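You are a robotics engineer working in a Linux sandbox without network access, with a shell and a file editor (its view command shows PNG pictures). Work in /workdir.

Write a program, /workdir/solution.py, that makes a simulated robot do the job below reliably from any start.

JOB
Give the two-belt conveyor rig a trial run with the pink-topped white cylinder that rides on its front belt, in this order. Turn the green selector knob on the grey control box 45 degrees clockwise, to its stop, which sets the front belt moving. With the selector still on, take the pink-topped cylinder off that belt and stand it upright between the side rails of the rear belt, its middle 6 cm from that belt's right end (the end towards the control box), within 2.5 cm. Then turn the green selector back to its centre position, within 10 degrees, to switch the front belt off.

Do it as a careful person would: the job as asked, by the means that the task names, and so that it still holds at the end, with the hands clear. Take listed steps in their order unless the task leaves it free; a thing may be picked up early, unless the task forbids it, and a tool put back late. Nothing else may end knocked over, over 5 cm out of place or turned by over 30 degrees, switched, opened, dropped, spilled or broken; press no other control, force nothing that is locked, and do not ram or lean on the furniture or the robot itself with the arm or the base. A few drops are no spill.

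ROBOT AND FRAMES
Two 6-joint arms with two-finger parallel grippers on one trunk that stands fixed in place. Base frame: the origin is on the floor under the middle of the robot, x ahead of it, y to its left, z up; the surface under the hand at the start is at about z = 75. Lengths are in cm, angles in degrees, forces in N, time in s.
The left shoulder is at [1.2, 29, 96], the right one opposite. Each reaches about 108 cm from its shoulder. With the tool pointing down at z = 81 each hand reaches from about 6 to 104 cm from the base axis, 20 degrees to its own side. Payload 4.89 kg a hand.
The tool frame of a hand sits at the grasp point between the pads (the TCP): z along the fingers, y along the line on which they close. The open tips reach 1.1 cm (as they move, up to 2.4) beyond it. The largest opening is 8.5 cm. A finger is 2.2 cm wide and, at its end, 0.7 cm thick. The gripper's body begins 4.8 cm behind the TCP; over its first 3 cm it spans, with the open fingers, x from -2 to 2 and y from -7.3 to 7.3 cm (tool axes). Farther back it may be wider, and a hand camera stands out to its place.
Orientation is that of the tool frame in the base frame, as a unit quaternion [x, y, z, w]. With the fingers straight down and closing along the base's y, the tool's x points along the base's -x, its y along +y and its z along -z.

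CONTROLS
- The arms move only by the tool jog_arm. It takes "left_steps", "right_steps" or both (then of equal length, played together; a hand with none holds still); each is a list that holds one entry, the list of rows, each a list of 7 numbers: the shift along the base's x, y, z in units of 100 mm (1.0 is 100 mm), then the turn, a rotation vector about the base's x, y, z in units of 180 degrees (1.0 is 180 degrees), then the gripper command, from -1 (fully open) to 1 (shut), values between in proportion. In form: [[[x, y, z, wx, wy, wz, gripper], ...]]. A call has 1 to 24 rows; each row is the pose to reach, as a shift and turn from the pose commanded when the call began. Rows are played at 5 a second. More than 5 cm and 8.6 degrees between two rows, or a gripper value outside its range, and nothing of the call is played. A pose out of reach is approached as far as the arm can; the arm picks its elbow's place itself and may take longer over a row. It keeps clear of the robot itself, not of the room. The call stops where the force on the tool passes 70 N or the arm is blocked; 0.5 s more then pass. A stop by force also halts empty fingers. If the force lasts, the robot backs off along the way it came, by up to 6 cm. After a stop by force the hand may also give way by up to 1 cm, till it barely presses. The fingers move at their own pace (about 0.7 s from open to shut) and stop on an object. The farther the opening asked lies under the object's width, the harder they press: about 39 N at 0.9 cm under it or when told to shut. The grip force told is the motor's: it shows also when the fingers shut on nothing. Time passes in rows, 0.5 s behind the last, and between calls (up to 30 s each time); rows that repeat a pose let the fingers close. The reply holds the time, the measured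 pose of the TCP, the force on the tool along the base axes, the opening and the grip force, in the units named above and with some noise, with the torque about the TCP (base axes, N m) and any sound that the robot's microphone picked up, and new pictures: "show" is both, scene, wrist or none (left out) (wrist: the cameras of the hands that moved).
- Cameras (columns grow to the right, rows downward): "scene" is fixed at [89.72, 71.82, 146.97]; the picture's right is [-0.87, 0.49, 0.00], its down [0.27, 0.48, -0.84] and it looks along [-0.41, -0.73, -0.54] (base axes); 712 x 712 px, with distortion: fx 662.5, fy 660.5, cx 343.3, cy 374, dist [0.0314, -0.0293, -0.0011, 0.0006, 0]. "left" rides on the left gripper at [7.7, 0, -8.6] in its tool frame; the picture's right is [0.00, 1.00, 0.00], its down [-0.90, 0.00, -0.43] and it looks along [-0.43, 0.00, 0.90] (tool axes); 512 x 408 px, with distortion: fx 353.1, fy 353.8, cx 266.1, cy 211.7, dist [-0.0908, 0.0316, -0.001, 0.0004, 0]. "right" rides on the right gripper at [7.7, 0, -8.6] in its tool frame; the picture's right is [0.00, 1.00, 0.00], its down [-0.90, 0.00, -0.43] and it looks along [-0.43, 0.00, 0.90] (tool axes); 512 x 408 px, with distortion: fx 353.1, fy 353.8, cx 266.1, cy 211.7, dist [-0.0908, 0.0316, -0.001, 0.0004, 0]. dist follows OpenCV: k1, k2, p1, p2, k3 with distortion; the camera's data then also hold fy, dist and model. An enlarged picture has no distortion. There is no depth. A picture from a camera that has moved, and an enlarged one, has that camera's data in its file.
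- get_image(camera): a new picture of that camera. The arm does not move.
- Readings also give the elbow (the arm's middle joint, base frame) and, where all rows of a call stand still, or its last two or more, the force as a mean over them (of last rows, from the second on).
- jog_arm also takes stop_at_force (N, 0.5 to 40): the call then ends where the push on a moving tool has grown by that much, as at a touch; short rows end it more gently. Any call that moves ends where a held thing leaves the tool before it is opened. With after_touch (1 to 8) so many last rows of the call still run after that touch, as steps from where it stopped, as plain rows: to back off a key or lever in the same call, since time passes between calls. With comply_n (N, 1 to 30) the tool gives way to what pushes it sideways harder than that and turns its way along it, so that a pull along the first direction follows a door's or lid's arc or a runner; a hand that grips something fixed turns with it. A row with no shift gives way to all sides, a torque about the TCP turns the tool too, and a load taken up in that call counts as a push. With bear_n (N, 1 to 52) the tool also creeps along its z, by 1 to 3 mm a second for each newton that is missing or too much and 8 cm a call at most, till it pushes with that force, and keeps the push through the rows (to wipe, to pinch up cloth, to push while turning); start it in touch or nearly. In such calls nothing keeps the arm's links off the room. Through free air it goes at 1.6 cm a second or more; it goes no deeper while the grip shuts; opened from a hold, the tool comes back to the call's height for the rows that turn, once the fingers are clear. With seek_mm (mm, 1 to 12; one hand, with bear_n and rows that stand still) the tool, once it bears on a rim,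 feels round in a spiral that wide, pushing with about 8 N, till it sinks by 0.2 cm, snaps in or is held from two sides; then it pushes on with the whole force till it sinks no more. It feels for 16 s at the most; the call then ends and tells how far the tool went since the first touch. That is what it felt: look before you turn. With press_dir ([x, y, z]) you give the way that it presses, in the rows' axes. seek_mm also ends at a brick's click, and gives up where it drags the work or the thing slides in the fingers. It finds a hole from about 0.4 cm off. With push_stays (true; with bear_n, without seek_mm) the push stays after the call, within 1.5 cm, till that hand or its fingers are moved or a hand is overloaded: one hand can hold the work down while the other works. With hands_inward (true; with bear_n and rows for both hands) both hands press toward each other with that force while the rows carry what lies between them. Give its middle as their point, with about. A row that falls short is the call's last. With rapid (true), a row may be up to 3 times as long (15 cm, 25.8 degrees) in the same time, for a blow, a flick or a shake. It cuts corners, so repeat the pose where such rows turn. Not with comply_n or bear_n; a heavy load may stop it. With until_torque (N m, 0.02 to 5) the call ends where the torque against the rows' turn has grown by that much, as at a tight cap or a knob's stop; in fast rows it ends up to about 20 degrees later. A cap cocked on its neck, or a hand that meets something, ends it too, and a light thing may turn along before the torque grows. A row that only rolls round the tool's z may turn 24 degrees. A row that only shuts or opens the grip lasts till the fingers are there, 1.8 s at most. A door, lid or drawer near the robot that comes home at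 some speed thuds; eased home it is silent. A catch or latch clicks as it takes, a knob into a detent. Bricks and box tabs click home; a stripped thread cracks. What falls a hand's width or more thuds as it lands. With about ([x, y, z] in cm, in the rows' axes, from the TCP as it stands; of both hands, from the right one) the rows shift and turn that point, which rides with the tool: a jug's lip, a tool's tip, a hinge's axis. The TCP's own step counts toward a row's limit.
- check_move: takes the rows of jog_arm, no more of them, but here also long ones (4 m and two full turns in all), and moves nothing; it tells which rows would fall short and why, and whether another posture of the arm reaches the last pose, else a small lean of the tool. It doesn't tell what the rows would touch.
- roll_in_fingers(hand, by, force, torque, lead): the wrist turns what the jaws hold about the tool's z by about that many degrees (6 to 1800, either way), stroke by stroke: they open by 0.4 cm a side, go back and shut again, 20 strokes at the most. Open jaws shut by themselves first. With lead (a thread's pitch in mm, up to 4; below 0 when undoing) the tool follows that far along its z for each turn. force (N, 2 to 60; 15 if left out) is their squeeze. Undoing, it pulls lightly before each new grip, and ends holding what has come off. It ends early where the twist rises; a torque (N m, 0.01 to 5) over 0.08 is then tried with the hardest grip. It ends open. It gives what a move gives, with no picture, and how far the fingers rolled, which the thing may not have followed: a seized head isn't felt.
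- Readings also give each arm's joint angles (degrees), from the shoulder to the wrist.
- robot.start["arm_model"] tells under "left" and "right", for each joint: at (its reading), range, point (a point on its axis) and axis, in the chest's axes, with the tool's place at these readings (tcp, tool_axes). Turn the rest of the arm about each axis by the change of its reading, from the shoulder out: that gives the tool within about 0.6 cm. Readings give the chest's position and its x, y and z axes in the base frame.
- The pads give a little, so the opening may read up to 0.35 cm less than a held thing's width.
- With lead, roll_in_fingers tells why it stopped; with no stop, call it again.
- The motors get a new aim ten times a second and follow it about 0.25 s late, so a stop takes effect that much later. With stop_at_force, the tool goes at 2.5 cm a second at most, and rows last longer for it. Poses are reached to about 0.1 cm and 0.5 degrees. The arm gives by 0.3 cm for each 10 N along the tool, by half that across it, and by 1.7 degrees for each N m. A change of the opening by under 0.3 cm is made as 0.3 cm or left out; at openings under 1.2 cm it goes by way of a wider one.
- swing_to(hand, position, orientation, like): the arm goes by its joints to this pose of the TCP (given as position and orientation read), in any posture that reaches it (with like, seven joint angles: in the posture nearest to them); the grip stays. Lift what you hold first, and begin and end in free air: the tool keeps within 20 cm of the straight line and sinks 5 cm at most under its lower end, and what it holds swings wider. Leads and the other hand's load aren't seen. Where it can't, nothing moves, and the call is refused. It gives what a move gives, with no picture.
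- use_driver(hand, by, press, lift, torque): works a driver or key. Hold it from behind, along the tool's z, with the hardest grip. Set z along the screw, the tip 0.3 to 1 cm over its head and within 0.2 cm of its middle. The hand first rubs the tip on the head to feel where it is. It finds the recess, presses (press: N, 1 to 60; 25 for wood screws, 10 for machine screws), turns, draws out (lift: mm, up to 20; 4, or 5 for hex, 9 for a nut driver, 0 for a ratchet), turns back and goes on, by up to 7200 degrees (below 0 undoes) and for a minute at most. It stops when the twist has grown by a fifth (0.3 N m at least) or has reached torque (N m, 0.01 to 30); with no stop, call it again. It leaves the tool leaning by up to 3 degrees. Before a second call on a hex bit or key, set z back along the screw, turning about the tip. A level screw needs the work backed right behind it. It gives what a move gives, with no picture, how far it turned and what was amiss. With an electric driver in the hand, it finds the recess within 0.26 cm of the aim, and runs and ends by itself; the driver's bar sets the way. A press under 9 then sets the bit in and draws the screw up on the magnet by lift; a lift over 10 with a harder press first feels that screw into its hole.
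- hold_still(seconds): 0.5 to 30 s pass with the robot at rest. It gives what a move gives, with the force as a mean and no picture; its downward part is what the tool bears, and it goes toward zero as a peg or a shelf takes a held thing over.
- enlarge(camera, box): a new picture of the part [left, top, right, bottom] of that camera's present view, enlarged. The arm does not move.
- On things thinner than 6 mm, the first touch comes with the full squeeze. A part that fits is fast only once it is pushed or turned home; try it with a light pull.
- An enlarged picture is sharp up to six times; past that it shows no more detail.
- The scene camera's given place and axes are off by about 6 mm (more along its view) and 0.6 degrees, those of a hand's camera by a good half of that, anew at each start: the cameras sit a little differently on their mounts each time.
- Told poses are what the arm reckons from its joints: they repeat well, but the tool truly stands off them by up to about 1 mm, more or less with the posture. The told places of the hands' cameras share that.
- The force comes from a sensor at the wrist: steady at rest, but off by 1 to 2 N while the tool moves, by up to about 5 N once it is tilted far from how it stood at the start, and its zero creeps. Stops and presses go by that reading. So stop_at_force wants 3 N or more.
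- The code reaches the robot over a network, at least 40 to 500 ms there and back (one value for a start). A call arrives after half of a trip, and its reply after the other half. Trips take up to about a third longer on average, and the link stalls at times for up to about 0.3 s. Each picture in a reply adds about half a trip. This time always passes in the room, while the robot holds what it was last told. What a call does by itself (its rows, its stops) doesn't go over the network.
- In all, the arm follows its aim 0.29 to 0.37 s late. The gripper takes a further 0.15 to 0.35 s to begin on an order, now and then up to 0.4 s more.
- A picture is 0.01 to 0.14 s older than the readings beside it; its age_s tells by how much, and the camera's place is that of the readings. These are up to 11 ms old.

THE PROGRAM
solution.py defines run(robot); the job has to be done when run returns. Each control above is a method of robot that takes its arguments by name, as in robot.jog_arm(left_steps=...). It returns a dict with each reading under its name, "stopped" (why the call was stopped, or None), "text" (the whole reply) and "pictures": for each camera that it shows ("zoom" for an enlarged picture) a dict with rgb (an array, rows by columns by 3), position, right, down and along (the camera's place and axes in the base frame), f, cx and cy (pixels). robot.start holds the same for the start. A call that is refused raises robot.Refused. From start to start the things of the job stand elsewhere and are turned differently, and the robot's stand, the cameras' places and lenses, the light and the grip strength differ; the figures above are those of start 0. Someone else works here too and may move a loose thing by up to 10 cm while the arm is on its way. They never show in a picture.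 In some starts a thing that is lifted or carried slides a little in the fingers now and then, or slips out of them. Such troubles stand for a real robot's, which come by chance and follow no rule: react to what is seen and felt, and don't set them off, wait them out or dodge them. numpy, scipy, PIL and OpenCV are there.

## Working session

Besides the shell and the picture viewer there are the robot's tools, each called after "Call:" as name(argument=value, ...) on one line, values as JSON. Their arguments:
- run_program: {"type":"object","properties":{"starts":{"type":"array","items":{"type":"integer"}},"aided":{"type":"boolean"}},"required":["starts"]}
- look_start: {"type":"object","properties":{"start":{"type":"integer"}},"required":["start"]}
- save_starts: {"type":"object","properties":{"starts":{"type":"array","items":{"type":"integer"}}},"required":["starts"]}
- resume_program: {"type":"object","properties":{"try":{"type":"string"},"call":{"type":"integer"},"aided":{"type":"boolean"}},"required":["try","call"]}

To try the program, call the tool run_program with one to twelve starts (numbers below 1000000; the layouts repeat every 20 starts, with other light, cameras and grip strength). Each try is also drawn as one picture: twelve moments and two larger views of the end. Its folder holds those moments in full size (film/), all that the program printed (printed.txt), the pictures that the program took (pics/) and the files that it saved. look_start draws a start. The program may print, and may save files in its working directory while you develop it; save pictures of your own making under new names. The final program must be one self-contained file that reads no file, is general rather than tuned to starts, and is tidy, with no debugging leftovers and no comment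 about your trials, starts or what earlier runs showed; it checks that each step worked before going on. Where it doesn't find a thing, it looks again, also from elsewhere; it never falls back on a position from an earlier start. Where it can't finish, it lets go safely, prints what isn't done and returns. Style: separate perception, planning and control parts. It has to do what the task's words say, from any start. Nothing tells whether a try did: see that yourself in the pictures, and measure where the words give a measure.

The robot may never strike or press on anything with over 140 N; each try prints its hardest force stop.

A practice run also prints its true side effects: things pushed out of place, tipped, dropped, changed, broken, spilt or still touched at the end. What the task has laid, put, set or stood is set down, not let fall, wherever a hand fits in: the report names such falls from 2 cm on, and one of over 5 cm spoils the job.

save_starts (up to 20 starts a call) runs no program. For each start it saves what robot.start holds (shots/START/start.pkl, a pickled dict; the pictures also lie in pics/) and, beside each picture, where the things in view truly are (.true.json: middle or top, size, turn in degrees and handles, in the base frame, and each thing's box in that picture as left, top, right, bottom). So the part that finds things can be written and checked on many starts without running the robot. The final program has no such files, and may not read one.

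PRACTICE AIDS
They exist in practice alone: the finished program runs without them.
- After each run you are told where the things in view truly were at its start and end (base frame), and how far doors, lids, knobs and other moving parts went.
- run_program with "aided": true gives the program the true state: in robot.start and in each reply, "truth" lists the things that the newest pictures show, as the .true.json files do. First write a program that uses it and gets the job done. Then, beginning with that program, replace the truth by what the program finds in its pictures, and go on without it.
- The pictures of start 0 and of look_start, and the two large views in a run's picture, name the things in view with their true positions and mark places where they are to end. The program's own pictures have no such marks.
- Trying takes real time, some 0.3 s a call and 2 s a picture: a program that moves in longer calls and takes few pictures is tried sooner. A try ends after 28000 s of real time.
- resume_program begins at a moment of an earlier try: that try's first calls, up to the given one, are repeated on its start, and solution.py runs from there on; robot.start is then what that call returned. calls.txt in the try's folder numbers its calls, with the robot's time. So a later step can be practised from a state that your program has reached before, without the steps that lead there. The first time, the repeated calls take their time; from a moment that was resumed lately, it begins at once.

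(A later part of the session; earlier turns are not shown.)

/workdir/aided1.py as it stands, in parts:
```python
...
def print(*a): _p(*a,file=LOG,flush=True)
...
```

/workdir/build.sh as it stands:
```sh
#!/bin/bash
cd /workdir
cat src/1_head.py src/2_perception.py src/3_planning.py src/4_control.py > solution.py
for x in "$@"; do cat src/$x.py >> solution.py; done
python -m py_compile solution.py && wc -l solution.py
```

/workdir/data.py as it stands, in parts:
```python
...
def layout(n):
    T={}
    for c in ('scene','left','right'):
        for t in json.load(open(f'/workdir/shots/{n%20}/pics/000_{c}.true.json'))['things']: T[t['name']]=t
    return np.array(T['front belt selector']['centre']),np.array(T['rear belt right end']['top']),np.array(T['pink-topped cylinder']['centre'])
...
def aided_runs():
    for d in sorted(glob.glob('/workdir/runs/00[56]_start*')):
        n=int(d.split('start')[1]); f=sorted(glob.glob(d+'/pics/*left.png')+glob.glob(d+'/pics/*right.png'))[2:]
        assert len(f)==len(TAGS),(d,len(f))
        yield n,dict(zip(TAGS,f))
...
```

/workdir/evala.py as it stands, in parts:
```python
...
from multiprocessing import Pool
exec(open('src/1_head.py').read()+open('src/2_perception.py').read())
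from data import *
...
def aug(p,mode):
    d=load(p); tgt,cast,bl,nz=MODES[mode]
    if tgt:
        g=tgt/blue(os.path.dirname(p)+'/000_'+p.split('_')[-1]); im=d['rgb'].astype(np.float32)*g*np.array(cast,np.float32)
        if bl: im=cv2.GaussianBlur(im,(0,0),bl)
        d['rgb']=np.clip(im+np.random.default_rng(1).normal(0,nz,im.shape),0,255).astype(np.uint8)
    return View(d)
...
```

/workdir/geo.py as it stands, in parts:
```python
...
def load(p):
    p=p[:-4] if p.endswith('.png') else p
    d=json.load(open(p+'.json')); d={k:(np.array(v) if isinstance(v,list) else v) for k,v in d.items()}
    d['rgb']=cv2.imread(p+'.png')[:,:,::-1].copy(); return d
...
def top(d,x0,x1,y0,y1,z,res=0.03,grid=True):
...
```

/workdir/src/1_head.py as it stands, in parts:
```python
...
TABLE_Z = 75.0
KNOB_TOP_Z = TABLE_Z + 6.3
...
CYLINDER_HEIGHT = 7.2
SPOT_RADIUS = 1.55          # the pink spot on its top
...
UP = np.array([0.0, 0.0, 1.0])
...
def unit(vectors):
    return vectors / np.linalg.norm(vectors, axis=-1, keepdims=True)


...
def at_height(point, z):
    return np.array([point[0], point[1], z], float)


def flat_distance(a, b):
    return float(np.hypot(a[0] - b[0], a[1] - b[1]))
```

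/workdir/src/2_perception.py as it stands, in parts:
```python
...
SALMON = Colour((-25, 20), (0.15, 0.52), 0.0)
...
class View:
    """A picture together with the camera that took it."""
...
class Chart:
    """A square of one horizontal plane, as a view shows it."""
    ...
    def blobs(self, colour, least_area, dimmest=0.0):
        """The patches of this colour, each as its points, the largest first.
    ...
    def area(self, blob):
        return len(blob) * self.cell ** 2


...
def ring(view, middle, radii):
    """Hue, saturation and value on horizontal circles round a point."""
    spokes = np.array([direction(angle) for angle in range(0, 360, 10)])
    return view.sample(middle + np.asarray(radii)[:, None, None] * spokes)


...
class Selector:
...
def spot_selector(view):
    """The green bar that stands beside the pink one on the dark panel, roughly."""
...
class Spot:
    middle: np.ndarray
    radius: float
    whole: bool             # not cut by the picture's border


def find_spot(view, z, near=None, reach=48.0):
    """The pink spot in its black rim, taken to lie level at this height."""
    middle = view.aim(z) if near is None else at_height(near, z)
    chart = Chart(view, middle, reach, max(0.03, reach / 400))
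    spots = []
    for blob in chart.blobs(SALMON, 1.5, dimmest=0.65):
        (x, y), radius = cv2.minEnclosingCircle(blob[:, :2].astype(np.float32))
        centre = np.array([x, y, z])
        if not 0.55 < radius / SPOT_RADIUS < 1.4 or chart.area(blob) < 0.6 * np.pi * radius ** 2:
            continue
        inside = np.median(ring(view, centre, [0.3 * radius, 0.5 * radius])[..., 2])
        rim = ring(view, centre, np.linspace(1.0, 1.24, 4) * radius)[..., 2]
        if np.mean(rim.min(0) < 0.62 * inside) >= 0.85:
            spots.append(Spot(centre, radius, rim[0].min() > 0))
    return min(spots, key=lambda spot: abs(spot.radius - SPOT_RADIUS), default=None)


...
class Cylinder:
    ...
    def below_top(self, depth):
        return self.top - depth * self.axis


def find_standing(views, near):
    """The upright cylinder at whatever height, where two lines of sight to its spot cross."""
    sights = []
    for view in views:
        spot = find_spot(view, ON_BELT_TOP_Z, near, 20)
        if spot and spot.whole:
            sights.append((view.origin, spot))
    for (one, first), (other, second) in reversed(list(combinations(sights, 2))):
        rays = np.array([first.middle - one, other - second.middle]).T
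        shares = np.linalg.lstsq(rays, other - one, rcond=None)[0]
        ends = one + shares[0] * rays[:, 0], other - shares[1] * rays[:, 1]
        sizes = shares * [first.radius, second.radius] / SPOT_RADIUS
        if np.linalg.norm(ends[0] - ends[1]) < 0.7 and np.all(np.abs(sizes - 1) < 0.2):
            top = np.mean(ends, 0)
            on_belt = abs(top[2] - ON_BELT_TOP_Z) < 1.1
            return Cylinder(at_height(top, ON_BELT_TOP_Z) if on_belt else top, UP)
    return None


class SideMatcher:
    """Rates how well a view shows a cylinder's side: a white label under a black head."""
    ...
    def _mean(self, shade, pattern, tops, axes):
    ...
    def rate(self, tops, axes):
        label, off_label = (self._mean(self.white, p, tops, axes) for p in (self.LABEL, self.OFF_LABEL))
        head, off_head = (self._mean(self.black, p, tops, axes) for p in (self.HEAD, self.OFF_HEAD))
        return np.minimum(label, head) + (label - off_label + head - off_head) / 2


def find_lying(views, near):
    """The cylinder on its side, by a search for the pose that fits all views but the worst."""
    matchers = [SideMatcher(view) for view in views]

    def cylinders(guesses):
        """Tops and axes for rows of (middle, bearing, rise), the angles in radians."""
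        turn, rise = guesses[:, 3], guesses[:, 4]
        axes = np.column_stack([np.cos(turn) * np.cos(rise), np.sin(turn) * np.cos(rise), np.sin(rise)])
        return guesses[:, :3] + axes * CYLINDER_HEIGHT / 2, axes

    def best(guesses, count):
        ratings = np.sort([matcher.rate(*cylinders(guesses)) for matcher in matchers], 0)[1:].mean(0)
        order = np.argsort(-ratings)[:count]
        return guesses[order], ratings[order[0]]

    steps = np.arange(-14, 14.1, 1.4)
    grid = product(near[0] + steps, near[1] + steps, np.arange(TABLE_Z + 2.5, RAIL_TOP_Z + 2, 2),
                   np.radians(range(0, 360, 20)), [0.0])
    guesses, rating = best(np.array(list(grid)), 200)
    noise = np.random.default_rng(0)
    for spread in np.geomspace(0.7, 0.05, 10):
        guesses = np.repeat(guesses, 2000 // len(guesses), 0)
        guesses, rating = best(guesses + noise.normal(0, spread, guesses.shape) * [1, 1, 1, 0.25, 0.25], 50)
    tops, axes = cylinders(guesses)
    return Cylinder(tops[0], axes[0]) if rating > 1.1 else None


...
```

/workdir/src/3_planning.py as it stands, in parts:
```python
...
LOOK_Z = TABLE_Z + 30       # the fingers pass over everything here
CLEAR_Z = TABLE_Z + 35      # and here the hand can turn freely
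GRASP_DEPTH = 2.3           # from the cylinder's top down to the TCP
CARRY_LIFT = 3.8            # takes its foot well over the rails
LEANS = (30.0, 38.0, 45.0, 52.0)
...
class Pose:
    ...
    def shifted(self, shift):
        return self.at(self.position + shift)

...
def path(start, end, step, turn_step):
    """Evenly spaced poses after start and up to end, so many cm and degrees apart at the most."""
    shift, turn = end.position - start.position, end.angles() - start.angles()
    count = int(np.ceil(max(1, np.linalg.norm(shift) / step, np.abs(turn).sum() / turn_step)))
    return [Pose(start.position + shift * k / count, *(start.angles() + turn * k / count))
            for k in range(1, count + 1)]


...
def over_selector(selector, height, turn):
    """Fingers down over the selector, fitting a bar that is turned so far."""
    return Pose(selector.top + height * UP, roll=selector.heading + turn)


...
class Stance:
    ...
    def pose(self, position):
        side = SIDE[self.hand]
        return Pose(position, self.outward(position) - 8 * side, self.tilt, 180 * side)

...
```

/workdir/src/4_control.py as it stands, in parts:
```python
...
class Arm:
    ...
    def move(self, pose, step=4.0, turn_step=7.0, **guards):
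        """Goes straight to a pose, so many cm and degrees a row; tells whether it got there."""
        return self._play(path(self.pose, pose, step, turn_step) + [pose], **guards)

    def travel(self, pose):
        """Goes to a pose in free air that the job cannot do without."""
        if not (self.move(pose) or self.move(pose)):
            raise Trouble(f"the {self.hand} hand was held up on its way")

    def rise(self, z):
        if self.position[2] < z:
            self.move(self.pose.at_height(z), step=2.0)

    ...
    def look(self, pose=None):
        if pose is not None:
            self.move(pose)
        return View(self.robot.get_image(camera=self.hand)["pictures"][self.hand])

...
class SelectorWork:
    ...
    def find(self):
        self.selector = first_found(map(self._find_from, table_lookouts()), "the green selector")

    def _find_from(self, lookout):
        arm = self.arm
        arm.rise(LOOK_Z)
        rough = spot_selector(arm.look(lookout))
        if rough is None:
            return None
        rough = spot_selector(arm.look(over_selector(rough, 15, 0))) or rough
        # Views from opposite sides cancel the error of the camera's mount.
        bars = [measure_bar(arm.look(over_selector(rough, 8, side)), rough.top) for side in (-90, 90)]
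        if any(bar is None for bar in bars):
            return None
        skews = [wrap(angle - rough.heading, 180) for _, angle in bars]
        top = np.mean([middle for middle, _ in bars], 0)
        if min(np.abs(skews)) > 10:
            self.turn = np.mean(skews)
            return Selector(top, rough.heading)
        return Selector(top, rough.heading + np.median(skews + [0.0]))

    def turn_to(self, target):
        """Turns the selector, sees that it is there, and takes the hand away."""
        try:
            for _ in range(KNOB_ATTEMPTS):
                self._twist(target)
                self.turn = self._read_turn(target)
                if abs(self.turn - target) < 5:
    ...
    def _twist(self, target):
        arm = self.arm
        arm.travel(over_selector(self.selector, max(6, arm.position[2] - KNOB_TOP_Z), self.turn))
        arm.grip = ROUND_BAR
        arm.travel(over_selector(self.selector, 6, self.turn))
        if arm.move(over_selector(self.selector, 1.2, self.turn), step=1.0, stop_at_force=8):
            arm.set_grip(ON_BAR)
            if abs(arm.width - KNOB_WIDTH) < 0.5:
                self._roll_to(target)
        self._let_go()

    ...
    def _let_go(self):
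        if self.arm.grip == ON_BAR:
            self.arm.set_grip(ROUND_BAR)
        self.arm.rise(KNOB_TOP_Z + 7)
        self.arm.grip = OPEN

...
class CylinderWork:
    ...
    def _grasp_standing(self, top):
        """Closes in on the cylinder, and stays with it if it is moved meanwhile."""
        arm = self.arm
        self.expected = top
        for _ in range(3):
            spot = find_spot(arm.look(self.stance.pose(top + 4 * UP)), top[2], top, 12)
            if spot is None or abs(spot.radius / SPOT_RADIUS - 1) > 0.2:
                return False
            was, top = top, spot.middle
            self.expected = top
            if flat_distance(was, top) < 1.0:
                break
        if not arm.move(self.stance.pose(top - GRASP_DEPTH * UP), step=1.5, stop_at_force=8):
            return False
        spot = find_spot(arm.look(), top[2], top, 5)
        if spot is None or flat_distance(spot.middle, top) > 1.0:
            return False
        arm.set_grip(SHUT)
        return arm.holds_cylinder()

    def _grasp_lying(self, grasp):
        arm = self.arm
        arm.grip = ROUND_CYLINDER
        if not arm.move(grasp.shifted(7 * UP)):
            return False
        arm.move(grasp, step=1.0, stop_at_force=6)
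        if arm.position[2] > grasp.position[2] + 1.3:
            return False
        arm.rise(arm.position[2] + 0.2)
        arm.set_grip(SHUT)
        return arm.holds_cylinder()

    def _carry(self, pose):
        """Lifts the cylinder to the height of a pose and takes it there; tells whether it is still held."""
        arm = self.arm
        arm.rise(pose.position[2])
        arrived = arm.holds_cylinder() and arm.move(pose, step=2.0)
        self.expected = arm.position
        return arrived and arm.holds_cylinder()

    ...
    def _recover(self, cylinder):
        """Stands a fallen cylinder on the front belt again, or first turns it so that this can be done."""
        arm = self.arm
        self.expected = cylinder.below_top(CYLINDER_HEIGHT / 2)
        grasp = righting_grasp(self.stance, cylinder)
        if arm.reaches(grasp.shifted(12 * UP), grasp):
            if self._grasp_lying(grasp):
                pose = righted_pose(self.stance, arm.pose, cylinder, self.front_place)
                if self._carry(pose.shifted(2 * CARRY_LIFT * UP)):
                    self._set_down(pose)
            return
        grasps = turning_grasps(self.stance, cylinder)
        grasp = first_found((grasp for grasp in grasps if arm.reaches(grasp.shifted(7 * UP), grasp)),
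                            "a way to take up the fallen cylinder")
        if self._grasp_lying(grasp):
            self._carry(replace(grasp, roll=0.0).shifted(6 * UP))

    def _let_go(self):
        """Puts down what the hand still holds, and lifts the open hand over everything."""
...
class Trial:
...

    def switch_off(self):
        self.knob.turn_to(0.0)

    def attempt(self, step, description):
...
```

```bash
cd /workdir && cat > /tmp/t45.py <<'E'
import sys; sys.path.insert(0,'/workdir')
src=open('src/1_head.py').read()+open('src/2_perception.py').read()
exec(src.replace("return Cylinder(tops[0], axes[0]) if rating > 1.1 else None","return Cylinder(tops[0], axes[0]), rating"))
from data import *
V=[View(load(f'runs/013_start45/pics/{k}_left.png')) for k in ('060','062','064','067')]
near=np.array([76.9,2.67,91.6])
l,r=find_lying(V,near); print(l, l.below_top(3.7), r)
u=unit(np.array([-.97,0,-.16])); top=np.array([74.2,11.8,81.1])+3.7*u
for v in V:
    m=SideMatcher(v); t,a=l.top[None],l.axis[None]
    print([round(float(m._mean(s,p,t,a)[0]),2) for s,p in ((m.white,m.LABEL),(m.white,m.OFF_LABEL),(m.black,m.HEAD),(m.black,m.OFF_HEAD))], m.rate(t,a), m.rate(top[None],u[None]))
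import glob
f=sorted(glob.glob('runs/013_start45/pics/*left.png'))
print([p[-12:-9] for p in f[10:40]])
for grp,near in ((f[11:15],(64.5,2.4)),(f[15:19],(51.5,2.4)),(f[19:23],(64.5,15.4)),(f[23:27],(64.5,-10.6))):
    l,r=find_lying([View(load(p)) for p in grp],near); print(l.below_top(3.7).round(1),l.axis.round(2),round(r,2))
E
python /tmp/t45.py
```

```text
Cylinder(top=array([ 84.62951766, -10.66303463,  78.49465162]), axis=array([-0.01674823, -0.76785706, -0.64040224])) [84.69148613 -7.82196349 80.8641399 ] 1.0854051
[0.84, 0.66, 0.84, 0.5] [1.1025708] [0.4321102]
[0.42, 0.67, 0.7, 0.51] [0.39794064] [0.8873704]
[0.83, 0.48, 0.83, 0.27] [1.2844527] [0.66239184]
[0.74, 0.78, 0.73, 0.42] [0.86919194] [0.77877676]
['069', '073', '075', '078', '080', '083', '085', '087', '090', '092', '094', '097', '099', '102', '104', '106', '109', '111', '113', '116', '118', '120', '124', '126', '128', '131', '133', '135', '138', '140']
[81.5 -8.5 74.6] [ 0.41 -0.84 -0.36] 0.97
[67.6 15.6 75.6] [ 0.9   0.17 -0.39] 0.92
[72.8 13.2 81. ] [-0.82  0.4   0.41] 0.92
[82.1 -7.8 78.1] [ 0.39 -0.69 -0.61] 1.02
```

```bash
cd /workdir && python - <<'E'
import json
T={}
for c in ('scene','left','right'):
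    for t in json.load(open(f'/workdir/shots/0/pics/000_{c}.true.json'))['things']: T[t['name']]=t
for k,t in T.items(): print({a:b for a,b in t.items() if a!='box'})
E
cat runs/013_start60/printed.txt | cut -c1-400
```

```text
{'name': 'front belt selector', 'centre': [49.6, -32.2, 80.2], 'handles': [[49.6, -32.2, 80.7]], 'moves': 'turns', 'axis': [0.0, 0.0, -1.0], 'pivot': [49.6, -32.2, 79.2], 'now': 0.0, 'shut_open': [-45.0, 45.0]}
{'name': 'pink-topped cylinder', 'centre': [60.0, 33.9, 86.4], 'size': [4.0, 4.0, 7.0], 'yaw': -90.0, 'tilt': 0, 'foot_top_z': [82.9, 89.9]}
{'name': 'rear belt right end', 'top': [85.1, -6.8, 82.9], 'size': [7.2, 4.6], 'yaw': -90.0}
{'name': 'pink-spot cap', 'centre': [60.0, 33.9, 89.6], 'size': [3.7, 3.7, 1.2], 'yaw': -90.0, 'tilt': 0, 'foot_top_z': [89.0, 90.2]}
{'name': 'front drive wheel', 'centre': [59.1, -11.6, 80.1], 'moves': 'turns', 'axis': [1.0, 0.0, 0.0], 'pivot': [59.7, -11.6, 80.1], 'now': 0.0, 'shut_open': [0.0, 360.0]}
{'name': 'power switch', 'centre': [55.9, -31.0, 79.6], 'handles': [[56.0, -31.0, 80.0]], 'moves': 'turns', 'axis': [0.0, 1.0, 0.0], 'pivot': [55.9, -31.0, 79.5], 'now': 11.0, 'shut_open': [-11.0, 11.0]}
{'name': 'rear belt selector', 'centre': [49.6, -38.8, 80.2], 'handles': [[49.6, -38.8, 80.7]], 'moves': 'turns', 'axis': [0.0, 0.0, -1.0], 'pivot': [49.6, -38.8, 79.2], 'now': 0.0, 'shut_open': [-45.0, 45.0]}
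{'name': 'front idler wheel', 'centre': [59.1, 35.9, 80.1], 'moves': 'turns', 'axis': [1.0, 0.0, 0.0], 'pivot': [59.7, 35.9, 80.1], 'now': 0.0, 'shut_open': [0.0, 360.0]}
{'name': 'sensor lead', 'centre': [58.4, -12.8, 75.9], 'corners': [[62.3, 1.0, 76.5], [61.2, 0.7, 76.4], [56.9, -27.7, 75.5], [56.9, -27.7, 75.5]], 'top_z': 76.5}
{'name': 'control lead', 'centre': [67.9, -13.7, 78.8], 'corners': [[78.1, -0.8, 79.4], [78.0, 0.2, 78.5], [58.1, -27.6, 75.9], [58.1, -27.6, 75.9]], 'top_z': 80.8}
{'name': 'speed dial', 'centre': [49.6, -45.4, 80.2], 'handles': [[49.6, -45.4, 80.7]], 'moves': 'turns', 'axis': [0.0, 0.0, -1.0], 'pivot': [49.6, -45.4, 79.2], 'now': 90.0, 'shut_open': [0.0, 180.0]}
{'name': 'jog button', 'centre': [55.9, -43.5, 79.4], 'handles': [[55.9, -43.5, 79.9]], 'moves': 'slides', 'axis': [0.0, 0.0, -1.0], 'now': -0.0, 'shut_open': [0.0, 0.3]}
{'name': 'speed table note', 'centre': [51.9, -22.1, 75.1], 'corners': [[57.1, -27.1, 75.0], [57.2, -17.1, 75.0], [46.7, -17.1, 75.0], [46.6, -27.1, 75.0]], 'top_z': 75.1, 'own_corners': [[46.7, -17.1, 75.0], [46.6, -27.1, 75.0], [57.1, -27.1, 75.0], [57.2, -17.1, 75.0]], 'lies_open': 1.0}
{'name': 'reset button', 'centre': [55.9, -47.0, 79.4], 'handles': [[55.9, -47.0, 79.9]], 'moves': 'slides', 'axis': [0.0, 0.0, -1.0], 'now': -0.0, 'shut_open': [0.0, 0.3]}
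{'name': 'emergency stop button', 'centre': [55.8, -52.1, 81.9], 'handles': [[55.8, -52.1, 82.1]], 'moves': 'slides', 'axis': [0.0, 0.0, -1.0], 'now': 0.0, 'shut_open': [0.0, 0.6]}
{'name': 'pin note', 'centre': [61.2, -21.1, 75.0], 'corners': [[63.6, -25.1, 75.0], [61.7, -16.3, 75.0], [58.7, -17.0, 75.0], [60.6, -25.8, 75.0]], 'top_z': 75.1, 'own_corners': [[58.7, -17.0, 75.0], [60.6, -25.8, 75.0], [63.6, -25.1, 75.0], [61.7, -16.3, 75.0]], 'lies_open': 1.0}
Done: turning the green selector on.
Done: standing the cylinder on the rear belt.
Done: turning the green selector back to its centre.
```

View /workdir/start0/pics/000_scene.png

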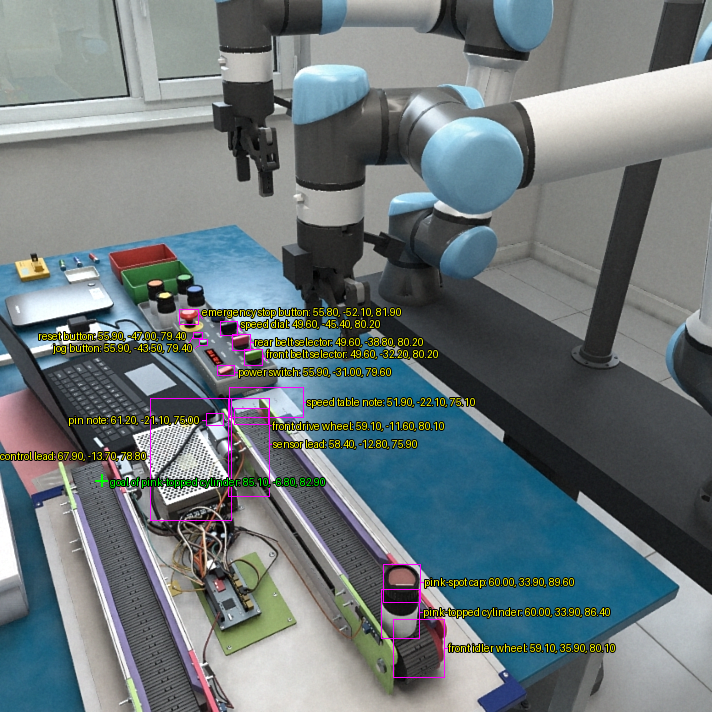

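```bash
cd /workdir && cat > /tmp/tf.py <<'E'
import sys; sys.path.insert(0,'/workdir')
exec(open('evala.py').read().split("def job")[0])
def fills(view,z,near,reach):
    chart=Chart(view,at_height(near,z),reach,max(0.03,reach/400)); out=[]
    for blob in chart.blobs(SALMON,1.5,dimmest=0.65):
        (x,y),radius=cv2.minEnclosingCircle(blob[:,:2].astype(np.float32)); centre=np.array([x,y,z])
        f=chart.area(blob)/(np.pi*radius**2)
        if not 0.55<radius/SPOT_RADIUS<1.4 or f<0.6: continue
        inside=np.median(ring(view,centre,[0.3*radius,0.5*radius])[...,2]); rim=ring(view,centre,np.linspace(1.0,1.24,4)*radius)[...,2]
        sh=np.mean(rim.min(0)<0.62*inside)
        if sh>=0.85: out.append((flat_distance(centre,near)<1.2,radius,f,sh))
    return out
def job(a):
    (n,f),mode=a; sel,goal,_=layout(n); cyl=np.array([sel[0]+10.35,sel[1]+23.8,90.1]); o=[]
    for k in ('belt','flip','hover','grip'):
        o+=[(mode,k)+x for x in fills(aug(f[k],mode),90.1,cyl,30 if k=='belt' else 20)]
    return o
if __name__=='__main__':
    R=sum(Pool(os.cpu_count()).map(job,list(product(list(aided_runs()),('plain','bright','vbright','dwarm')))),[])
    for m in ('plain','bright','vbright','dwarm'):
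        for k in ('belt','flip','hover','grip'):
            t=[r[4] for r in R if r[:3]==(m,k,True)]; f=[(round(r[3],2),round(r[4],2)) for r in R if r[:3]==(m,k,False)]
            print(m,k,len(t),np.round(np.percentile(t,[0,10,50,100]),2) if t else '','false',f)
E
time python /tmp/tf.py
cat > /tmp/tl.py <<'E'
import sys,re,glob; sys.path.insert(0,'/workdir')
src=open('src/1_head.py').read()+open('src/2_perception.py').read()
exec(src.replace("return Cylinder(tops[0], axes[0]) if rating > 1.1 else None","return Cylinder(tops[0], axes[0]), rating"))
from data import *
for s,h in ((60,'right'),(64,'right'),(71,'right'),(79,'left')):
    L=open(f'runs/013_start{s}/log.txt').read().split('\n'); imgs=[]; 
    allp=sorted(glob.glob(f'runs/013_start{s}/pics/*left.png')+glob.glob(f'runs/013_start{s}/pics/*right.png'))[2:]; k=0
    for l in L:
        if 'get_image' in l: k+=1; last=l
        if 'find_lying' in l:
            c=eval(re.search(r"\[.*?\]",last).group(0))
            cy,r=find_lying([View(load(p)) for p in allp[k-4:k]],np.array(c)+[1,2,0]); print(s,round(r,2),(cy.below_top(3.7)-c).round(1))
E
python /tmp/tl.py
```

```text
plain belt 14 [0.82 0.82 0.84 0.85] false []
plain flip 14 [0.77 0.78 0.79 0.8 ] false []
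plain hover 14 [0.78 0.78 0.8  0.81] false []
plain grip 14 [0.76 0.78 0.78 0.79] false []
bright belt 14 [0.79 0.8  0.82 0.84] false [(1.31, 0.66), (1.27, 0.69), (1.28, 0.69), (1.38, 0.68), (1.33, 0.65)]
bright flip 14 [0.79 0.79 0.8  0.81] false [(1.1, 0.65), (1.27, 0.64), (1.23, 0.67), (1.25, 0.67), (1.28, 0.69), (1.1, 0.63), (1.18, 0.64), (1.23, 0.67)]
bright hover 14 [0.8  0.8  0.81 0.81] false [(1.03, 0.62), (1.13, 0.64), (1.15, 0.67), (1.14, 0.68), (1.01, 0.61), (1.11, 0.64), (1.17, 0.65), (1.1, 0.68)]
bright grip 14 [0.77 0.78 0.79 0.82] false [(0.92, 0.64)]
vbright belt 14 [0.8  0.81 0.82 0.83] false [(1.41, 0.67), (1.34, 0.71), (1.46, 0.69)]
vbright flip 14 [0.77 0.79 0.8  0.81] false [(1.26, 0.66)]
vbright hover 14 [0.79 0.79 0.8  0.81] false [(1.11, 0.68), (1.21, 0.66), (1.29, 0.62), (1.19, 0.73), (1.24, 0.64)]
vbright grip 14 [0.78 0.78 0.79 0.82] false []
dwarm belt 14 [0.83 0.84 0.84 0.85] false []
dwarm flip 14 [0.79 0.79 0.8  0.82] false []
dwarm hover 14 [0.78 0.79 0.8  0.81] false []
dwarm grip 14 [0.64 0.76 0.78 0.79] false []
60 1.74 [ 0.2 -0.1  0.6]
60 1.7 [ 0.1 -0.2  0.5]
64 1.68 [ 0.2 -0.2 -0.6]
64 1.65 [-0.  -0.1 -0.5]
71 1.71 [0.  0.3 0.5]
71 1.71 [-0.1  0.1  0.5]
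79 1.42 [ 0.2 -0.2  0.4]
real	0m41.037s
user	1m14.884s
sys	0m3.972s
```

```bash
cd /workdir && python - <<'E'
import re
def sub(path, old, new):
    s=open(path).read(); assert s.count(old)==1,(path,old,s.count(old)); open(path,'w').write(s.replace(old,new))
P='src/2_perception.py'
sub(P,'''    whole: bool             # not cut by the picture's border
''','''    whole: bool             # well rounded, and not cut by the picture's border
''')
sub(P,'''        if not 0.55 < radius / SPOT_RADIUS < 1.4 or chart.area(blob) < 0.6 * np.pi * radius ** 2:
            continue
''','''        fill = chart.area(blob) / (np.pi * radius ** 2)
        if not 0.55 < radius / SPOT_RADIUS < 1.4 or fill < 0.6:
            continue
''')
sub(P,'''            spots.append(Spot(centre, radius, rim[0].min() > 0))
    return min(spots, key=lambda spot: abs(spot.radius - SPOT_RADIUS), default=None)
''','''            spots.append(Spot(centre, radius, fill > 0.72 and rim[0].min() > 0))
    return min(spots, key=lambda spot: (not spot.whole, abs(spot.radius - SPOT_RADIUS)), default=None)
''')
sub(P,'''        if np.linalg.norm(ends[0] - ends[1]) < 0.7 and np.all(np.abs(sizes - 1) < 0.2):
            top = np.mean(ends, 0)
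            on_belt''','''        top = np.mean(ends, 0)
        high_enough = top[2] > TABLE_Z + CYLINDER_HEIGHT - 0.8
        if high_enough and np.linalg.norm(ends[0] - ends[1]) < 0.7 and np.all(np.abs(sizes - 1) < 0.2):
            on_belt''')
sub(P,"if rating > 1.1 else None","if rating > 1.2 else None")
sub('src/3_planning.py',"CARRY_LIFT = 3.8            # takes its foot well over the rails","CARRY_LIFT = 4.5            # takes its foot over the rails even if it slides in the fingers")
C='src/4_control.py'
sub(C,'''        top = np.mean([middle for middle, _ in bars], 0)
        if min(np.abs(skews)) > 10:
            self.turn = np.mean(skews)
            return Selector(top, rough.heading)
        return Selector(top, rough.heading + np.median(skews + [0.0]))
''','''        top = np.mean([middle for middle, _ in bars], 0)
        centred = min(np.abs(skews)) < 10
        self.turn = 0.0 if centred else np.mean(skews)
        return Selector(top, rough.heading + (np.median(skews + [0.0]) if centred else 0.0))

    def come_back(self):
        """Returns to the selector, and finds it anew if it is seen to stand elsewhere now."""
        self.arm.travel(over_selector(self.selector, CLEAR_Z - KNOB_TOP_Z, 0))
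        seen = spot_selector(self.arm.look())
        if seen and flat_distance(seen.top, self.selector.top) > 2.0:
            self.find()
''')
sub(C,'''    def switch_off(self):
''','''    def switch_off(self):
        self.knob.come_back()
''')
sub(C,'''            spot = find_spot(arm.look(self.stance.pose(top + 4 * UP)), top[2], top, 12)
''','''            if not arm.feel_to(self.stance.pose(top + 4 * UP)):
                return False
            spot = find_spot(arm.look(), top[2], top, 12)
''')
sub(C,'''        if not arm.move(self.stance.pose(top - GRASP_DEPTH * UP), step=1.5, stop_at_force=8):
''','''        if not arm.feel_to(self.stance.pose(top - GRASP_DEPTH * UP)):
''')
sub(C,'''        if not arm.move(grasp.shifted(7 * UP)):
            return False
''','''        if not (arm.move(grasp.at_height(LOOK_Z)) and arm.feel_to(grasp.shifted(7 * UP))):
            return False
''')
sub(C,'''        if arm.move(over_selector(self.selector, 1.2, self.turn), step=1.0, stop_at_force=8):
''','''        if arm.feel_to(over_selector(self.selector, 1.2, self.turn)):
''')
sub(C,'''    def rise(self, z):
''','''    def feel_to(self, pose):
        """Goes slowly to a pose among things; tells whether it got there without a touch."""
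        return self.move(pose, step=1.2, stop_at_force=8)

    def rise(self, z):
''')
sub(C,'''            self._carry(replace(grasp, roll=0.0).shifted(6 * UP))
''','''            self._carry(replace(grasp, roll=0.0).shifted(6 * UP))
            self._let_go()
''')
E
./build.sh 9_dev && python evala.py
```

```text
1029 solution.py
                    plain       bright        bwarm        bcool      vbright         dark        dwarm        dcool
sel_survey      0x   0.45    0x   0.68    0x   0.70    0x   0.73    0x   0.84    0x   0.45    0x   0.48    0x   0.49
sel_knob0       0x   0.43    0x   0.53    0x   0.54    1x   0.59    1x   0.60    0x   0.42    0x   0.46    0x   0.46
bar             0x   0.13    0x   0.44    0x   0.45    0x   0.54    0x   0.57    0x   0.13    0x   0.13    0x   0.13
barang          0x   0.45    0x   2.68    0x   1.05    0x   5.25    0x   5.88    0x   0.56    0x   0.58    0x   0.50
on              0x   0.41    0x   1.20    0x   1.37    0x   1.59    0x   1.72    0x   0.72    0x   1.10    0x   1.10
off             0x   0.09    0x   0.09    0x   0.27    0x   0.92    0x   0.95    0x   0.07    0x   0.07    0x   0.07
spot_belt       0x   0.58    0x   0.58    0x   0.58    0x   0.59    0x   0.56    0x   0.58    0x   0.54    0x   0.54
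spot_flip       0x   0.63    0x   0.61    0x   0.61    0x   0.61    0x   0.62    0x   0.61    0x   0.61    0x   0.61
spot_hover      0x   0.61    0x   0.61    0x   0.61    0x   0.61    0x   0.60    0x   0.61    0x   0.61    0x   0.60
spot_hover2     0x   0.62    0x   0.62    0x   0.61    0x   0.62    0x   0.62    0x   0.62    0x   0.61    0x   0.61
spot_around     0x   0.67    0x   0.67    0x   0.67    0x   0.67    0x   0.67    0x   0.67    0x   0.66    0x   0.66
spot_grip       0x   0.60    0x   0.61    0x   0.59    0x   0.59    0x   0.61    1x   0.60    0x   0.58    0x   0.58
rough           0x   0.99    0x   0.99    0x   0.97    0x   1.01    0x   1.16    0x   0.92    0x   1.02    0x   1.02
roughx          0x   0.22    0x   0.15    0x   0.16    0x   0.13    0x  -0.02    0x   0.20    0x   0.25    0x   0.25
roughyx         0x  -0.21    0x  -0.24    0x  -0.25    0x  -0.31    0x  -0.39    0x  -0.23    0x  -0.25    0x  -0.25
goalview1       0x   0.87    4x   0.87    4x   0.88    5x   0.88    7x   0.83    0x   0.86    0x   0.87    0x   0.88
goalview1x      0x  -0.35    4x  -0.41    4x  -0.41    5x  -0.43    7x  -0.43    0x  -0.34    0x  -0.34    0x  -0.34
goalview1h      0x   0.49    4x   0.65    4x   0.61    5x   0.39    7x   0.55    0x   0.47    0x   0.42    0x   0.50
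goalview2       0x   0.89    2x   0.91    2x   0.89    2x   0.89    2x   0.88    0x   0.88    0x   0.88    0x   0.88
goalview2x      0x  -0.32    2x  -0.35    2x  -0.36    2x  -0.36    2x  -0.32    0x  -0.31    0x  -0.31    0x  -0.31
goalview2h      0x   0.58    2x   0.60    2x   0.56    2x   0.81    2x   0.80    0x   0.56    0x   0.74    0x   0.74
```

Call:
run_program(starts=[45,144,79], aided=true)

```text
start 45: the program ran to its end; ended at 135 s after 68 calls; force stops 0; side effects: none; picture: runs/014_start45/film.png
truly, at the start (base frame, cm): front belt selector middle [49.6, -22.2, 80.2], turned to 0.0 degrees (shut -45.0, open 45.0); pink-topped cylinder middle [60.0, 43.9, 86.4], turned -90.0 degrees; rear belt right end top [85.1, 3.2, 82.9], turned -90.0 degrees; rear belt selector middle [49.6, -28.8, 80.2], turned to 0.0 degrees (shut -45.0, open 45.0); power switch middle [55.9, -21.0, 79.6], turned to 11.0 degrees (shut -11.0, open 11.0); speed dial middle [49.6, -35.4, 80.2], turned to 90.0 degrees (shut 0.0, open 180.0); jog button middle [55.9, -33.5, 79.4], slid to -0.0 (shut 0.0, open 0.3); reset button middle [55.9, -37.0, 79.4], slid to -0.0 (shut 0.0, open 0.3); pink-spot cap middle [60.0, 43.9, 89.6], turned -90.0 degrees; emergency stop button middle [55.8, -42.1, 81.9], slid to 0.0 (shut 0.0, open 0.6); mode dial middle [49.6, -41.9, 80.2], turned to 0.0 degrees (shut 0.0, open 60.0); front drive wheel middle [59.1, -1.6, 80.1], turned to 0.0 degrees (shut 0.0, open 360.0); speed table note middle [51.9, -12.1, 75.1], its own corners [[46.6, -7.1, 75.0], [46.6, -17.1, 75.0], [57.1, -17.1, 75.0], [57.1, -7.1, 75.0]], 100% lying open; pin note middle [61.1, -11.1, 75.0], its own corners [[58.7, -7.0, 75.0], [60.6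, -15.8, 75.0], [63.6, -15.1, 75.0], [61.7, -6.3, 75.0]], 100% lying open; mains cord middle [67.5, -27.8, 75.7]; control lead middle [67.9, -3.7, 78.8]
truly, at the end (base frame, cm): front belt selector middle [49.6, -22.2, 80.2], turned to -0.4 degrees (shut -45.0, open 45.0); pink-topped cylinder middle [85.1, 3.0, 86.4], turned -79.0 degrees; rear belt right end top [85.1, 3.2, 82.9], turned -90.0 degrees; rear belt selector middle [49.6, -28.8, 80.2], turned to 0.0 degrees (shut -45.0, open 45.0); power switch middle [55.9, -21.0, 79.6], turned to 11.0 degrees (shut -11.0, open 11.0); speed dial middle [49.6, -35.4, 80.2], turned to 90.0 degrees (shut 0.0, open 180.0); jog button middle [55.9, -33.5, 79.4], slid to -0.0 (shut 0.0, open 0.3); reset button middle [55.9, -37.0, 79.4], slid to -0.0 (shut 0.0, open 0.3); emergency stop button middle [55.8, -42.1, 81.9], slid to 0.0 (shut 0.0, open 0.6); mode dial middle [49.6, -41.9, 80.2], turned to 0.0 degrees (shut 0.0, open 60.0); speed table note middle [51.9, -12.1, 75.1], its own corners [[46.6, -7.1, 75.0], [46.6, -17.1, 75.0], [57.1, -17.1, 75.0], [57.1, -7.1, 75.0]], 100% lying open; front drive wheel middle [59.1, -1.6, 80.1], turned to 925.2 degrees (shut 0.0, open 360.0); pin note middle [61.1, -11.1, 75.0], its own corners [[58.7, -7.0, 75.0], [60.6, -15.8, 75.0], [63.6, -15.1, 75.0], [61.7, -6.3, 75.0]], 100% lying open; front idler wheel middle [59.1, 45.9, 80.1], turned to 925.2 degrees (shut 0.0, open 360.0); mains cord middle [67.5, -27.8, 75.7]; sensor lead middle [58.4, -2.8, 75.9]
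truly, parts that move: front belt selector turns from -45 (shut) to 45 (open) degrees: 0 at the start, -0.4 to 45 on the way, -0.4 at the end; rear belt selector turns from -45 (shut) to 45 (open) degrees: 0 at the start, 0 to 0 on the way, 0 at the end; power switch turns from -11 (shut) to 11 (open) degrees: 11 at the start, 11 to 11 on the way, 11 at the end; speed dial turns from 0 (shut) to 180 (open) degrees: 90 at the start, 90 to 90 on the way, 90 at the end; jog button slides from 0 (shut) to 3 (open) mm: -0 at the start, -0 to -0 on the way, -0 at the end; reset button slides from 0 (shut) to 3 (open) mm: -0 at the start, -0 to -0 on the way, -0 at the end; emergency stop button slides from 0 (shut) to 6 (open) mm: 0 at the start, 0 to 0 on the way, 0 at the end; mode dial turns from 0 (shut) to 60 (open) degrees: 0 at the start, 0 to 0 on the way, 0 at the end
Done: turning the green selector on.
Done: standing the cylinder on the rear belt.
Done: turning the green selector back to its centre.

start 144: the program ran to its end; ended at 128 s after 67 calls; force stops 0; side effects: none; picture: runs/014_start144/film.png
truly, at the start (base frame, cm): front belt selector middle [59.6, -27.2, 80.2], turned to 0.0 degrees (shut -45.0, open 45.0); pink-topped cylinder middle [70.0, 38.9, 86.4], turned -90.0 degrees; rear belt right end top [95.0, -1.8, 82.9], turned -90.0 degrees; power switch middle [65.9, -26.0, 79.6], turned to 11.0 degrees (shut -11.0, open 11.0); rear belt selector middle [59.6, -33.8, 80.2], turned to 0.0 degrees (shut -45.0, open 45.0); jog button middle [65.9, -38.5, 79.4], slid to -0.0 (shut 0.0, open 0.3); speed dial middle [59.6, -40.4, 80.2], turned to 90.0 degrees (shut 0.0, open 180.0); reset button middle [65.9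, -42.0, 79.4], slid to -0.0 (shut 0.0, open 0.3); speed table note middle [61.9, -17.1, 75.1], its own corners [[56.6, -12.1, 75.0], [56.6, -22.1, 75.0], [67.1, -22.1, 75.0], [67.1, -12.1, 75.0]], 100% lying open; front drive wheel middle [69.1, -6.6, 80.1], turned to 0.0 degrees (shut 0.0, open 360.0); pink-spot cap middle [70.0, 38.9, 89.6], turned -90.0 degrees; emergency stop button middle [65.8, -47.1, 81.9], slid to 0.0 (shut 0.0, open 0.6); pin note middle [71.1, -16.1, 75.0], its own corners [[68.7, -12.0, 75.0], [70.6, -20.8, 75.0], [73.6, -20.1, 75.0], [71.7, -11.3, 75.0]], 100% lying open; mode dial middle [59.6, -46.9, 80.2], turned to 0.0 degrees (shut 0.0, open 60.0); mains cord middle [77.5, -32.8, 75.7]; control lead middle [77.9, -8.7, 78.8]
truly, at the end (base frame, cm): front belt selector middle [59.6, -27.2, 80.2], turned to -0.3 degrees (shut -45.0, open 45.0); pink-topped cylinder middle [95.0, -2.0, 86.4], turned -97.0 degrees; rear belt right end top [95.0, -1.8, 82.9], turned -90.0 degrees; rear belt selector middle [59.6, -33.8, 80.2], turned to 0.0 degrees (shut -45.0, open 45.0); power switch middle [65.9, -26.0, 79.6], turned to 11.0 degrees (shut -11.0, open 11.0); speed dial middle [59.6, -40.4, 80.2], turned to 90.0 degrees (shut 0.0, open 180.0); jog button middle [65.9, -38.5, 79.4], slid to -0.0 (shut 0.0, open 0.3); reset button middle [65.9, -42.0, 79.4], slid to -0.0 (shut 0.0, open 0.3); emergency stop button middle [65.8, -47.1, 81.9], slid to 0.0 (shut 0.0, open 0.6); mode dial middle [59.6, -46.9, 80.2], turned to 0.0 degrees (shut 0.0, open 60.0); speed table note middle [61.9, -17.1, 75.1], its own corners [[56.6, -12.1, 75.0], [56.6, -22.1, 75.0], [67.1, -22.1, 75.0], [67.1, -12.1, 75.0]], 100% lying open; front drive wheel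 middle [69.1, -6.6, 80.1], turned to 925.2 degrees (shut 0.0, open 360.0); pin note middle [71.1, -16.1, 75.0], its own corners [[68.7, -12.0, 75.0], [70.6, -20.8, 75.0], [73.6, -20.1, 75.0], [71.7, -11.3, 75.0]], 100% lying open; mains cord middle [77.5, -32.8, 75.7]; sensor lead middle [68.4, -7.8, 75.9]; blue-spot cap middle [61.1, -56.7, 82.1], turned -90.0 degrees
truly, parts that move: front belt selector turns from -45 (shut) to 45 (open) degrees: 0 at the start, -0.3 to 45 on the way, -0.3 at the end; power switch turns from -11 (shut) to 11 (open) degrees: 11 at the start, 11 to 11 on the way, 11 at the end; rear belt selector turns from -45 (shut) to 45 (open) degrees: 0 at the start, 0 to 0 on the way, 0 at the end; jog button slides from 0 (shut) to 3 (open) mm: -0 at the start, -0 to -0 on the way, -0 at the end; speed dial turns from 0 (shut) to 180 (open) degrees: 90 at the start, 90 to 90 on the way, 90 at the end; reset button slides from 0 (shut) to 3 (open) mm: -0 at the start, -0 to -0 on the way, -0 at the end; front drive wheel turns from 0 (shut) to 360 (open) degrees: 0 at the start, 0 to 925.2 on the way, 925.2 at the end; emergency stop button slides from 0 (shut) to 6 (open) mm: 0 at the start, 0 to 0 on the way, 0 at the end
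Done: turning the green selector on.
Done: standing the cylinder on the rear belt.
Done: turning the green selector back to its centre.

start 79: the program ran to its end; ended at 148 s after 69 calls; force stops 0; side effects: none; picture: runs/014_start79/film.png
truly, at the start (base frame, cm): front belt selector middle [64.6, -22.2, 80.2], turned to 0.0 degrees (shut -45.0, open 45.0); pink-topped cylinder middle [75.0, 43.9, 86.4], turned -90.0 degrees; rear belt right end top [100.1, 3.2, 82.9], turned -90.0 degrees; power switch middle [70.9, -21.0, 79.6], turned to 11.0 degrees (shut -11.0, open 11.0); rear belt selector middle [64.6, -28.8, 80.2], turned to 0.0 degrees (shut -45.0, open 45.0); speed dial middle [64.6, -35.4, 80.2], turned to 90.0 degrees (shut 0.0, open 180.0); jog button middle [70.9, -33.5, 79.4], slid to -0.0 (shut 0.0, open 0.3); speed table note middle [66.9, -12.1, 75.1], its own corners [[61.6, -7.1, 75.0], [61.6, -17.1, 75.0], [72.1, -17.1, 75.0], [72.1, -7.1, 75.0]], 100% lying open; reset button middle [70.9, -37.0, 79.4], slid to -0.0 (shut 0.0, open 0.3); front drive wheel middle [74.1, -1.6, 80.1], turned to 0.0 degrees (shut 0.0, open 360.0); emergency stop button middle [70.8, -42.1, 81.9], slid to 0.0 (shut 0.0, open 0.6); mode dial middle [64.6, -41.9, 80.2], turned to 0.0 degrees (shut 0.0, open 60.0); pin note middle [76.1, -11.1, 75.0], its own corners [[73.7, -7.0, 75.0], [75.6, -15.8, 75.0], [78.6, -15.1, 75.0], [76.7, -6.3, 75.0]], 100% lying open; sensor lead middle [73.4, -2.8, 75.9]; control lead middle [82.9, -3.8, 78.8]; mains cord middle [82.5, -27.8, 75.7]
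truly, at the end (base frame, cm): front belt selector middle [64.6, -22.2, 80.2], turned to -0.2 degrees (shut -45.0, open 45.0); pink-topped cylinder middle [99.7, 3.0, 86.4], turned -76.0 degrees; rear belt right end top [100.1, 3.2, 82.9], turned -90.0 degrees; rear belt selector middle [64.6, -28.8, 80.2], turned to 0.0 degrees (shut -45.0, open 45.0); power switch middle [70.9, -21.0, 79.6], turned to 11.0 degrees (shut -11.0, open 11.0); speed dial middle [64.6, -35.4, 80.2], turned to 90.0 degrees (shut 0.0, open 180.0); jog button middle [70.9, -33.5, 79.4], slid to -0.0 (shut 0.0, open 0.3); reset button middle [70.9, -37.0, 79.4], slid to -0.0 (shut 0.0, open 0.3); emergency stop button middle [70.8, -42.1, 81.9], slid to 0.0 (shut 0.0, open 0.6); mode dial middle [64.6, -41.9, 80.2], turned to 0.0 degrees (shut 0.0, open 60.0); speed table note middle [66.9, -12.1, 75.1], its own corners [[61.6, -7.1, 75.0], [61.6, -17.1, 75.0], [72.1, -17.1, 75.0], [72.1, -7.1, 75.0]], 100% lying open; front drive wheel middle [74.1, -1.6, 80.1], turned to 925.2 degrees (shut 0.0, open 360.0); pin note middle [76.1, -11.1, 75.0], its own corners [[73.7, -7.0, 75.0], [75.6, -15.8, 75.0], [78.6, -15.1, 75.0], [76.7, -6.3, 75.0]], 100% lying open; mains cord middle [82.5, -27.8, 75.7]; sensor lead middle [73.4, -2.8, 75.9]; blue-spot cap middle [66.1, -51.7, 82.1], turned -90.0 degrees
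truly, parts that move: front belt selector turns from -45 (shut) to 45 (open) degrees: 0 at the start, -0.2 to 45 on the way, -0.2 at the end; power switch turns from -11 (shut) to 11 (open) degrees: 11 at the start, 11 to 11 on the way, 11 at the end; rear belt selector turns from -45 (shut) to 45 (open) degrees: 0 at the start, 0 to 0 on the way, 0 at the end; speed dial turns from 0 (shut) to 180 (open) degrees: 90 at the start, 90 to 90 on the way, 90 at the end; jog button slides from 0 (shut) to 3 (open) mm: -0 at the start, -0 to -0 on the way, -0 at the end; reset button slides from 0 (shut) to 3 (open) mm: -0 at the start, -0 to -0 on the way, -0 at the end; front drive wheel turns from 0 (shut) to 360 (open) degrees: 0 at the start, 0 to 925.2 on the way, 925.2 at the end; emergency stop button slides from 0 (shut) to 6 (open) mm: 0 at the start, 0 to 0 on the way, 0 at the end
Done: turning the green selector on.
Done: standing the cylinder on the rear belt.
Done: turning the green selector back to its centre.
```

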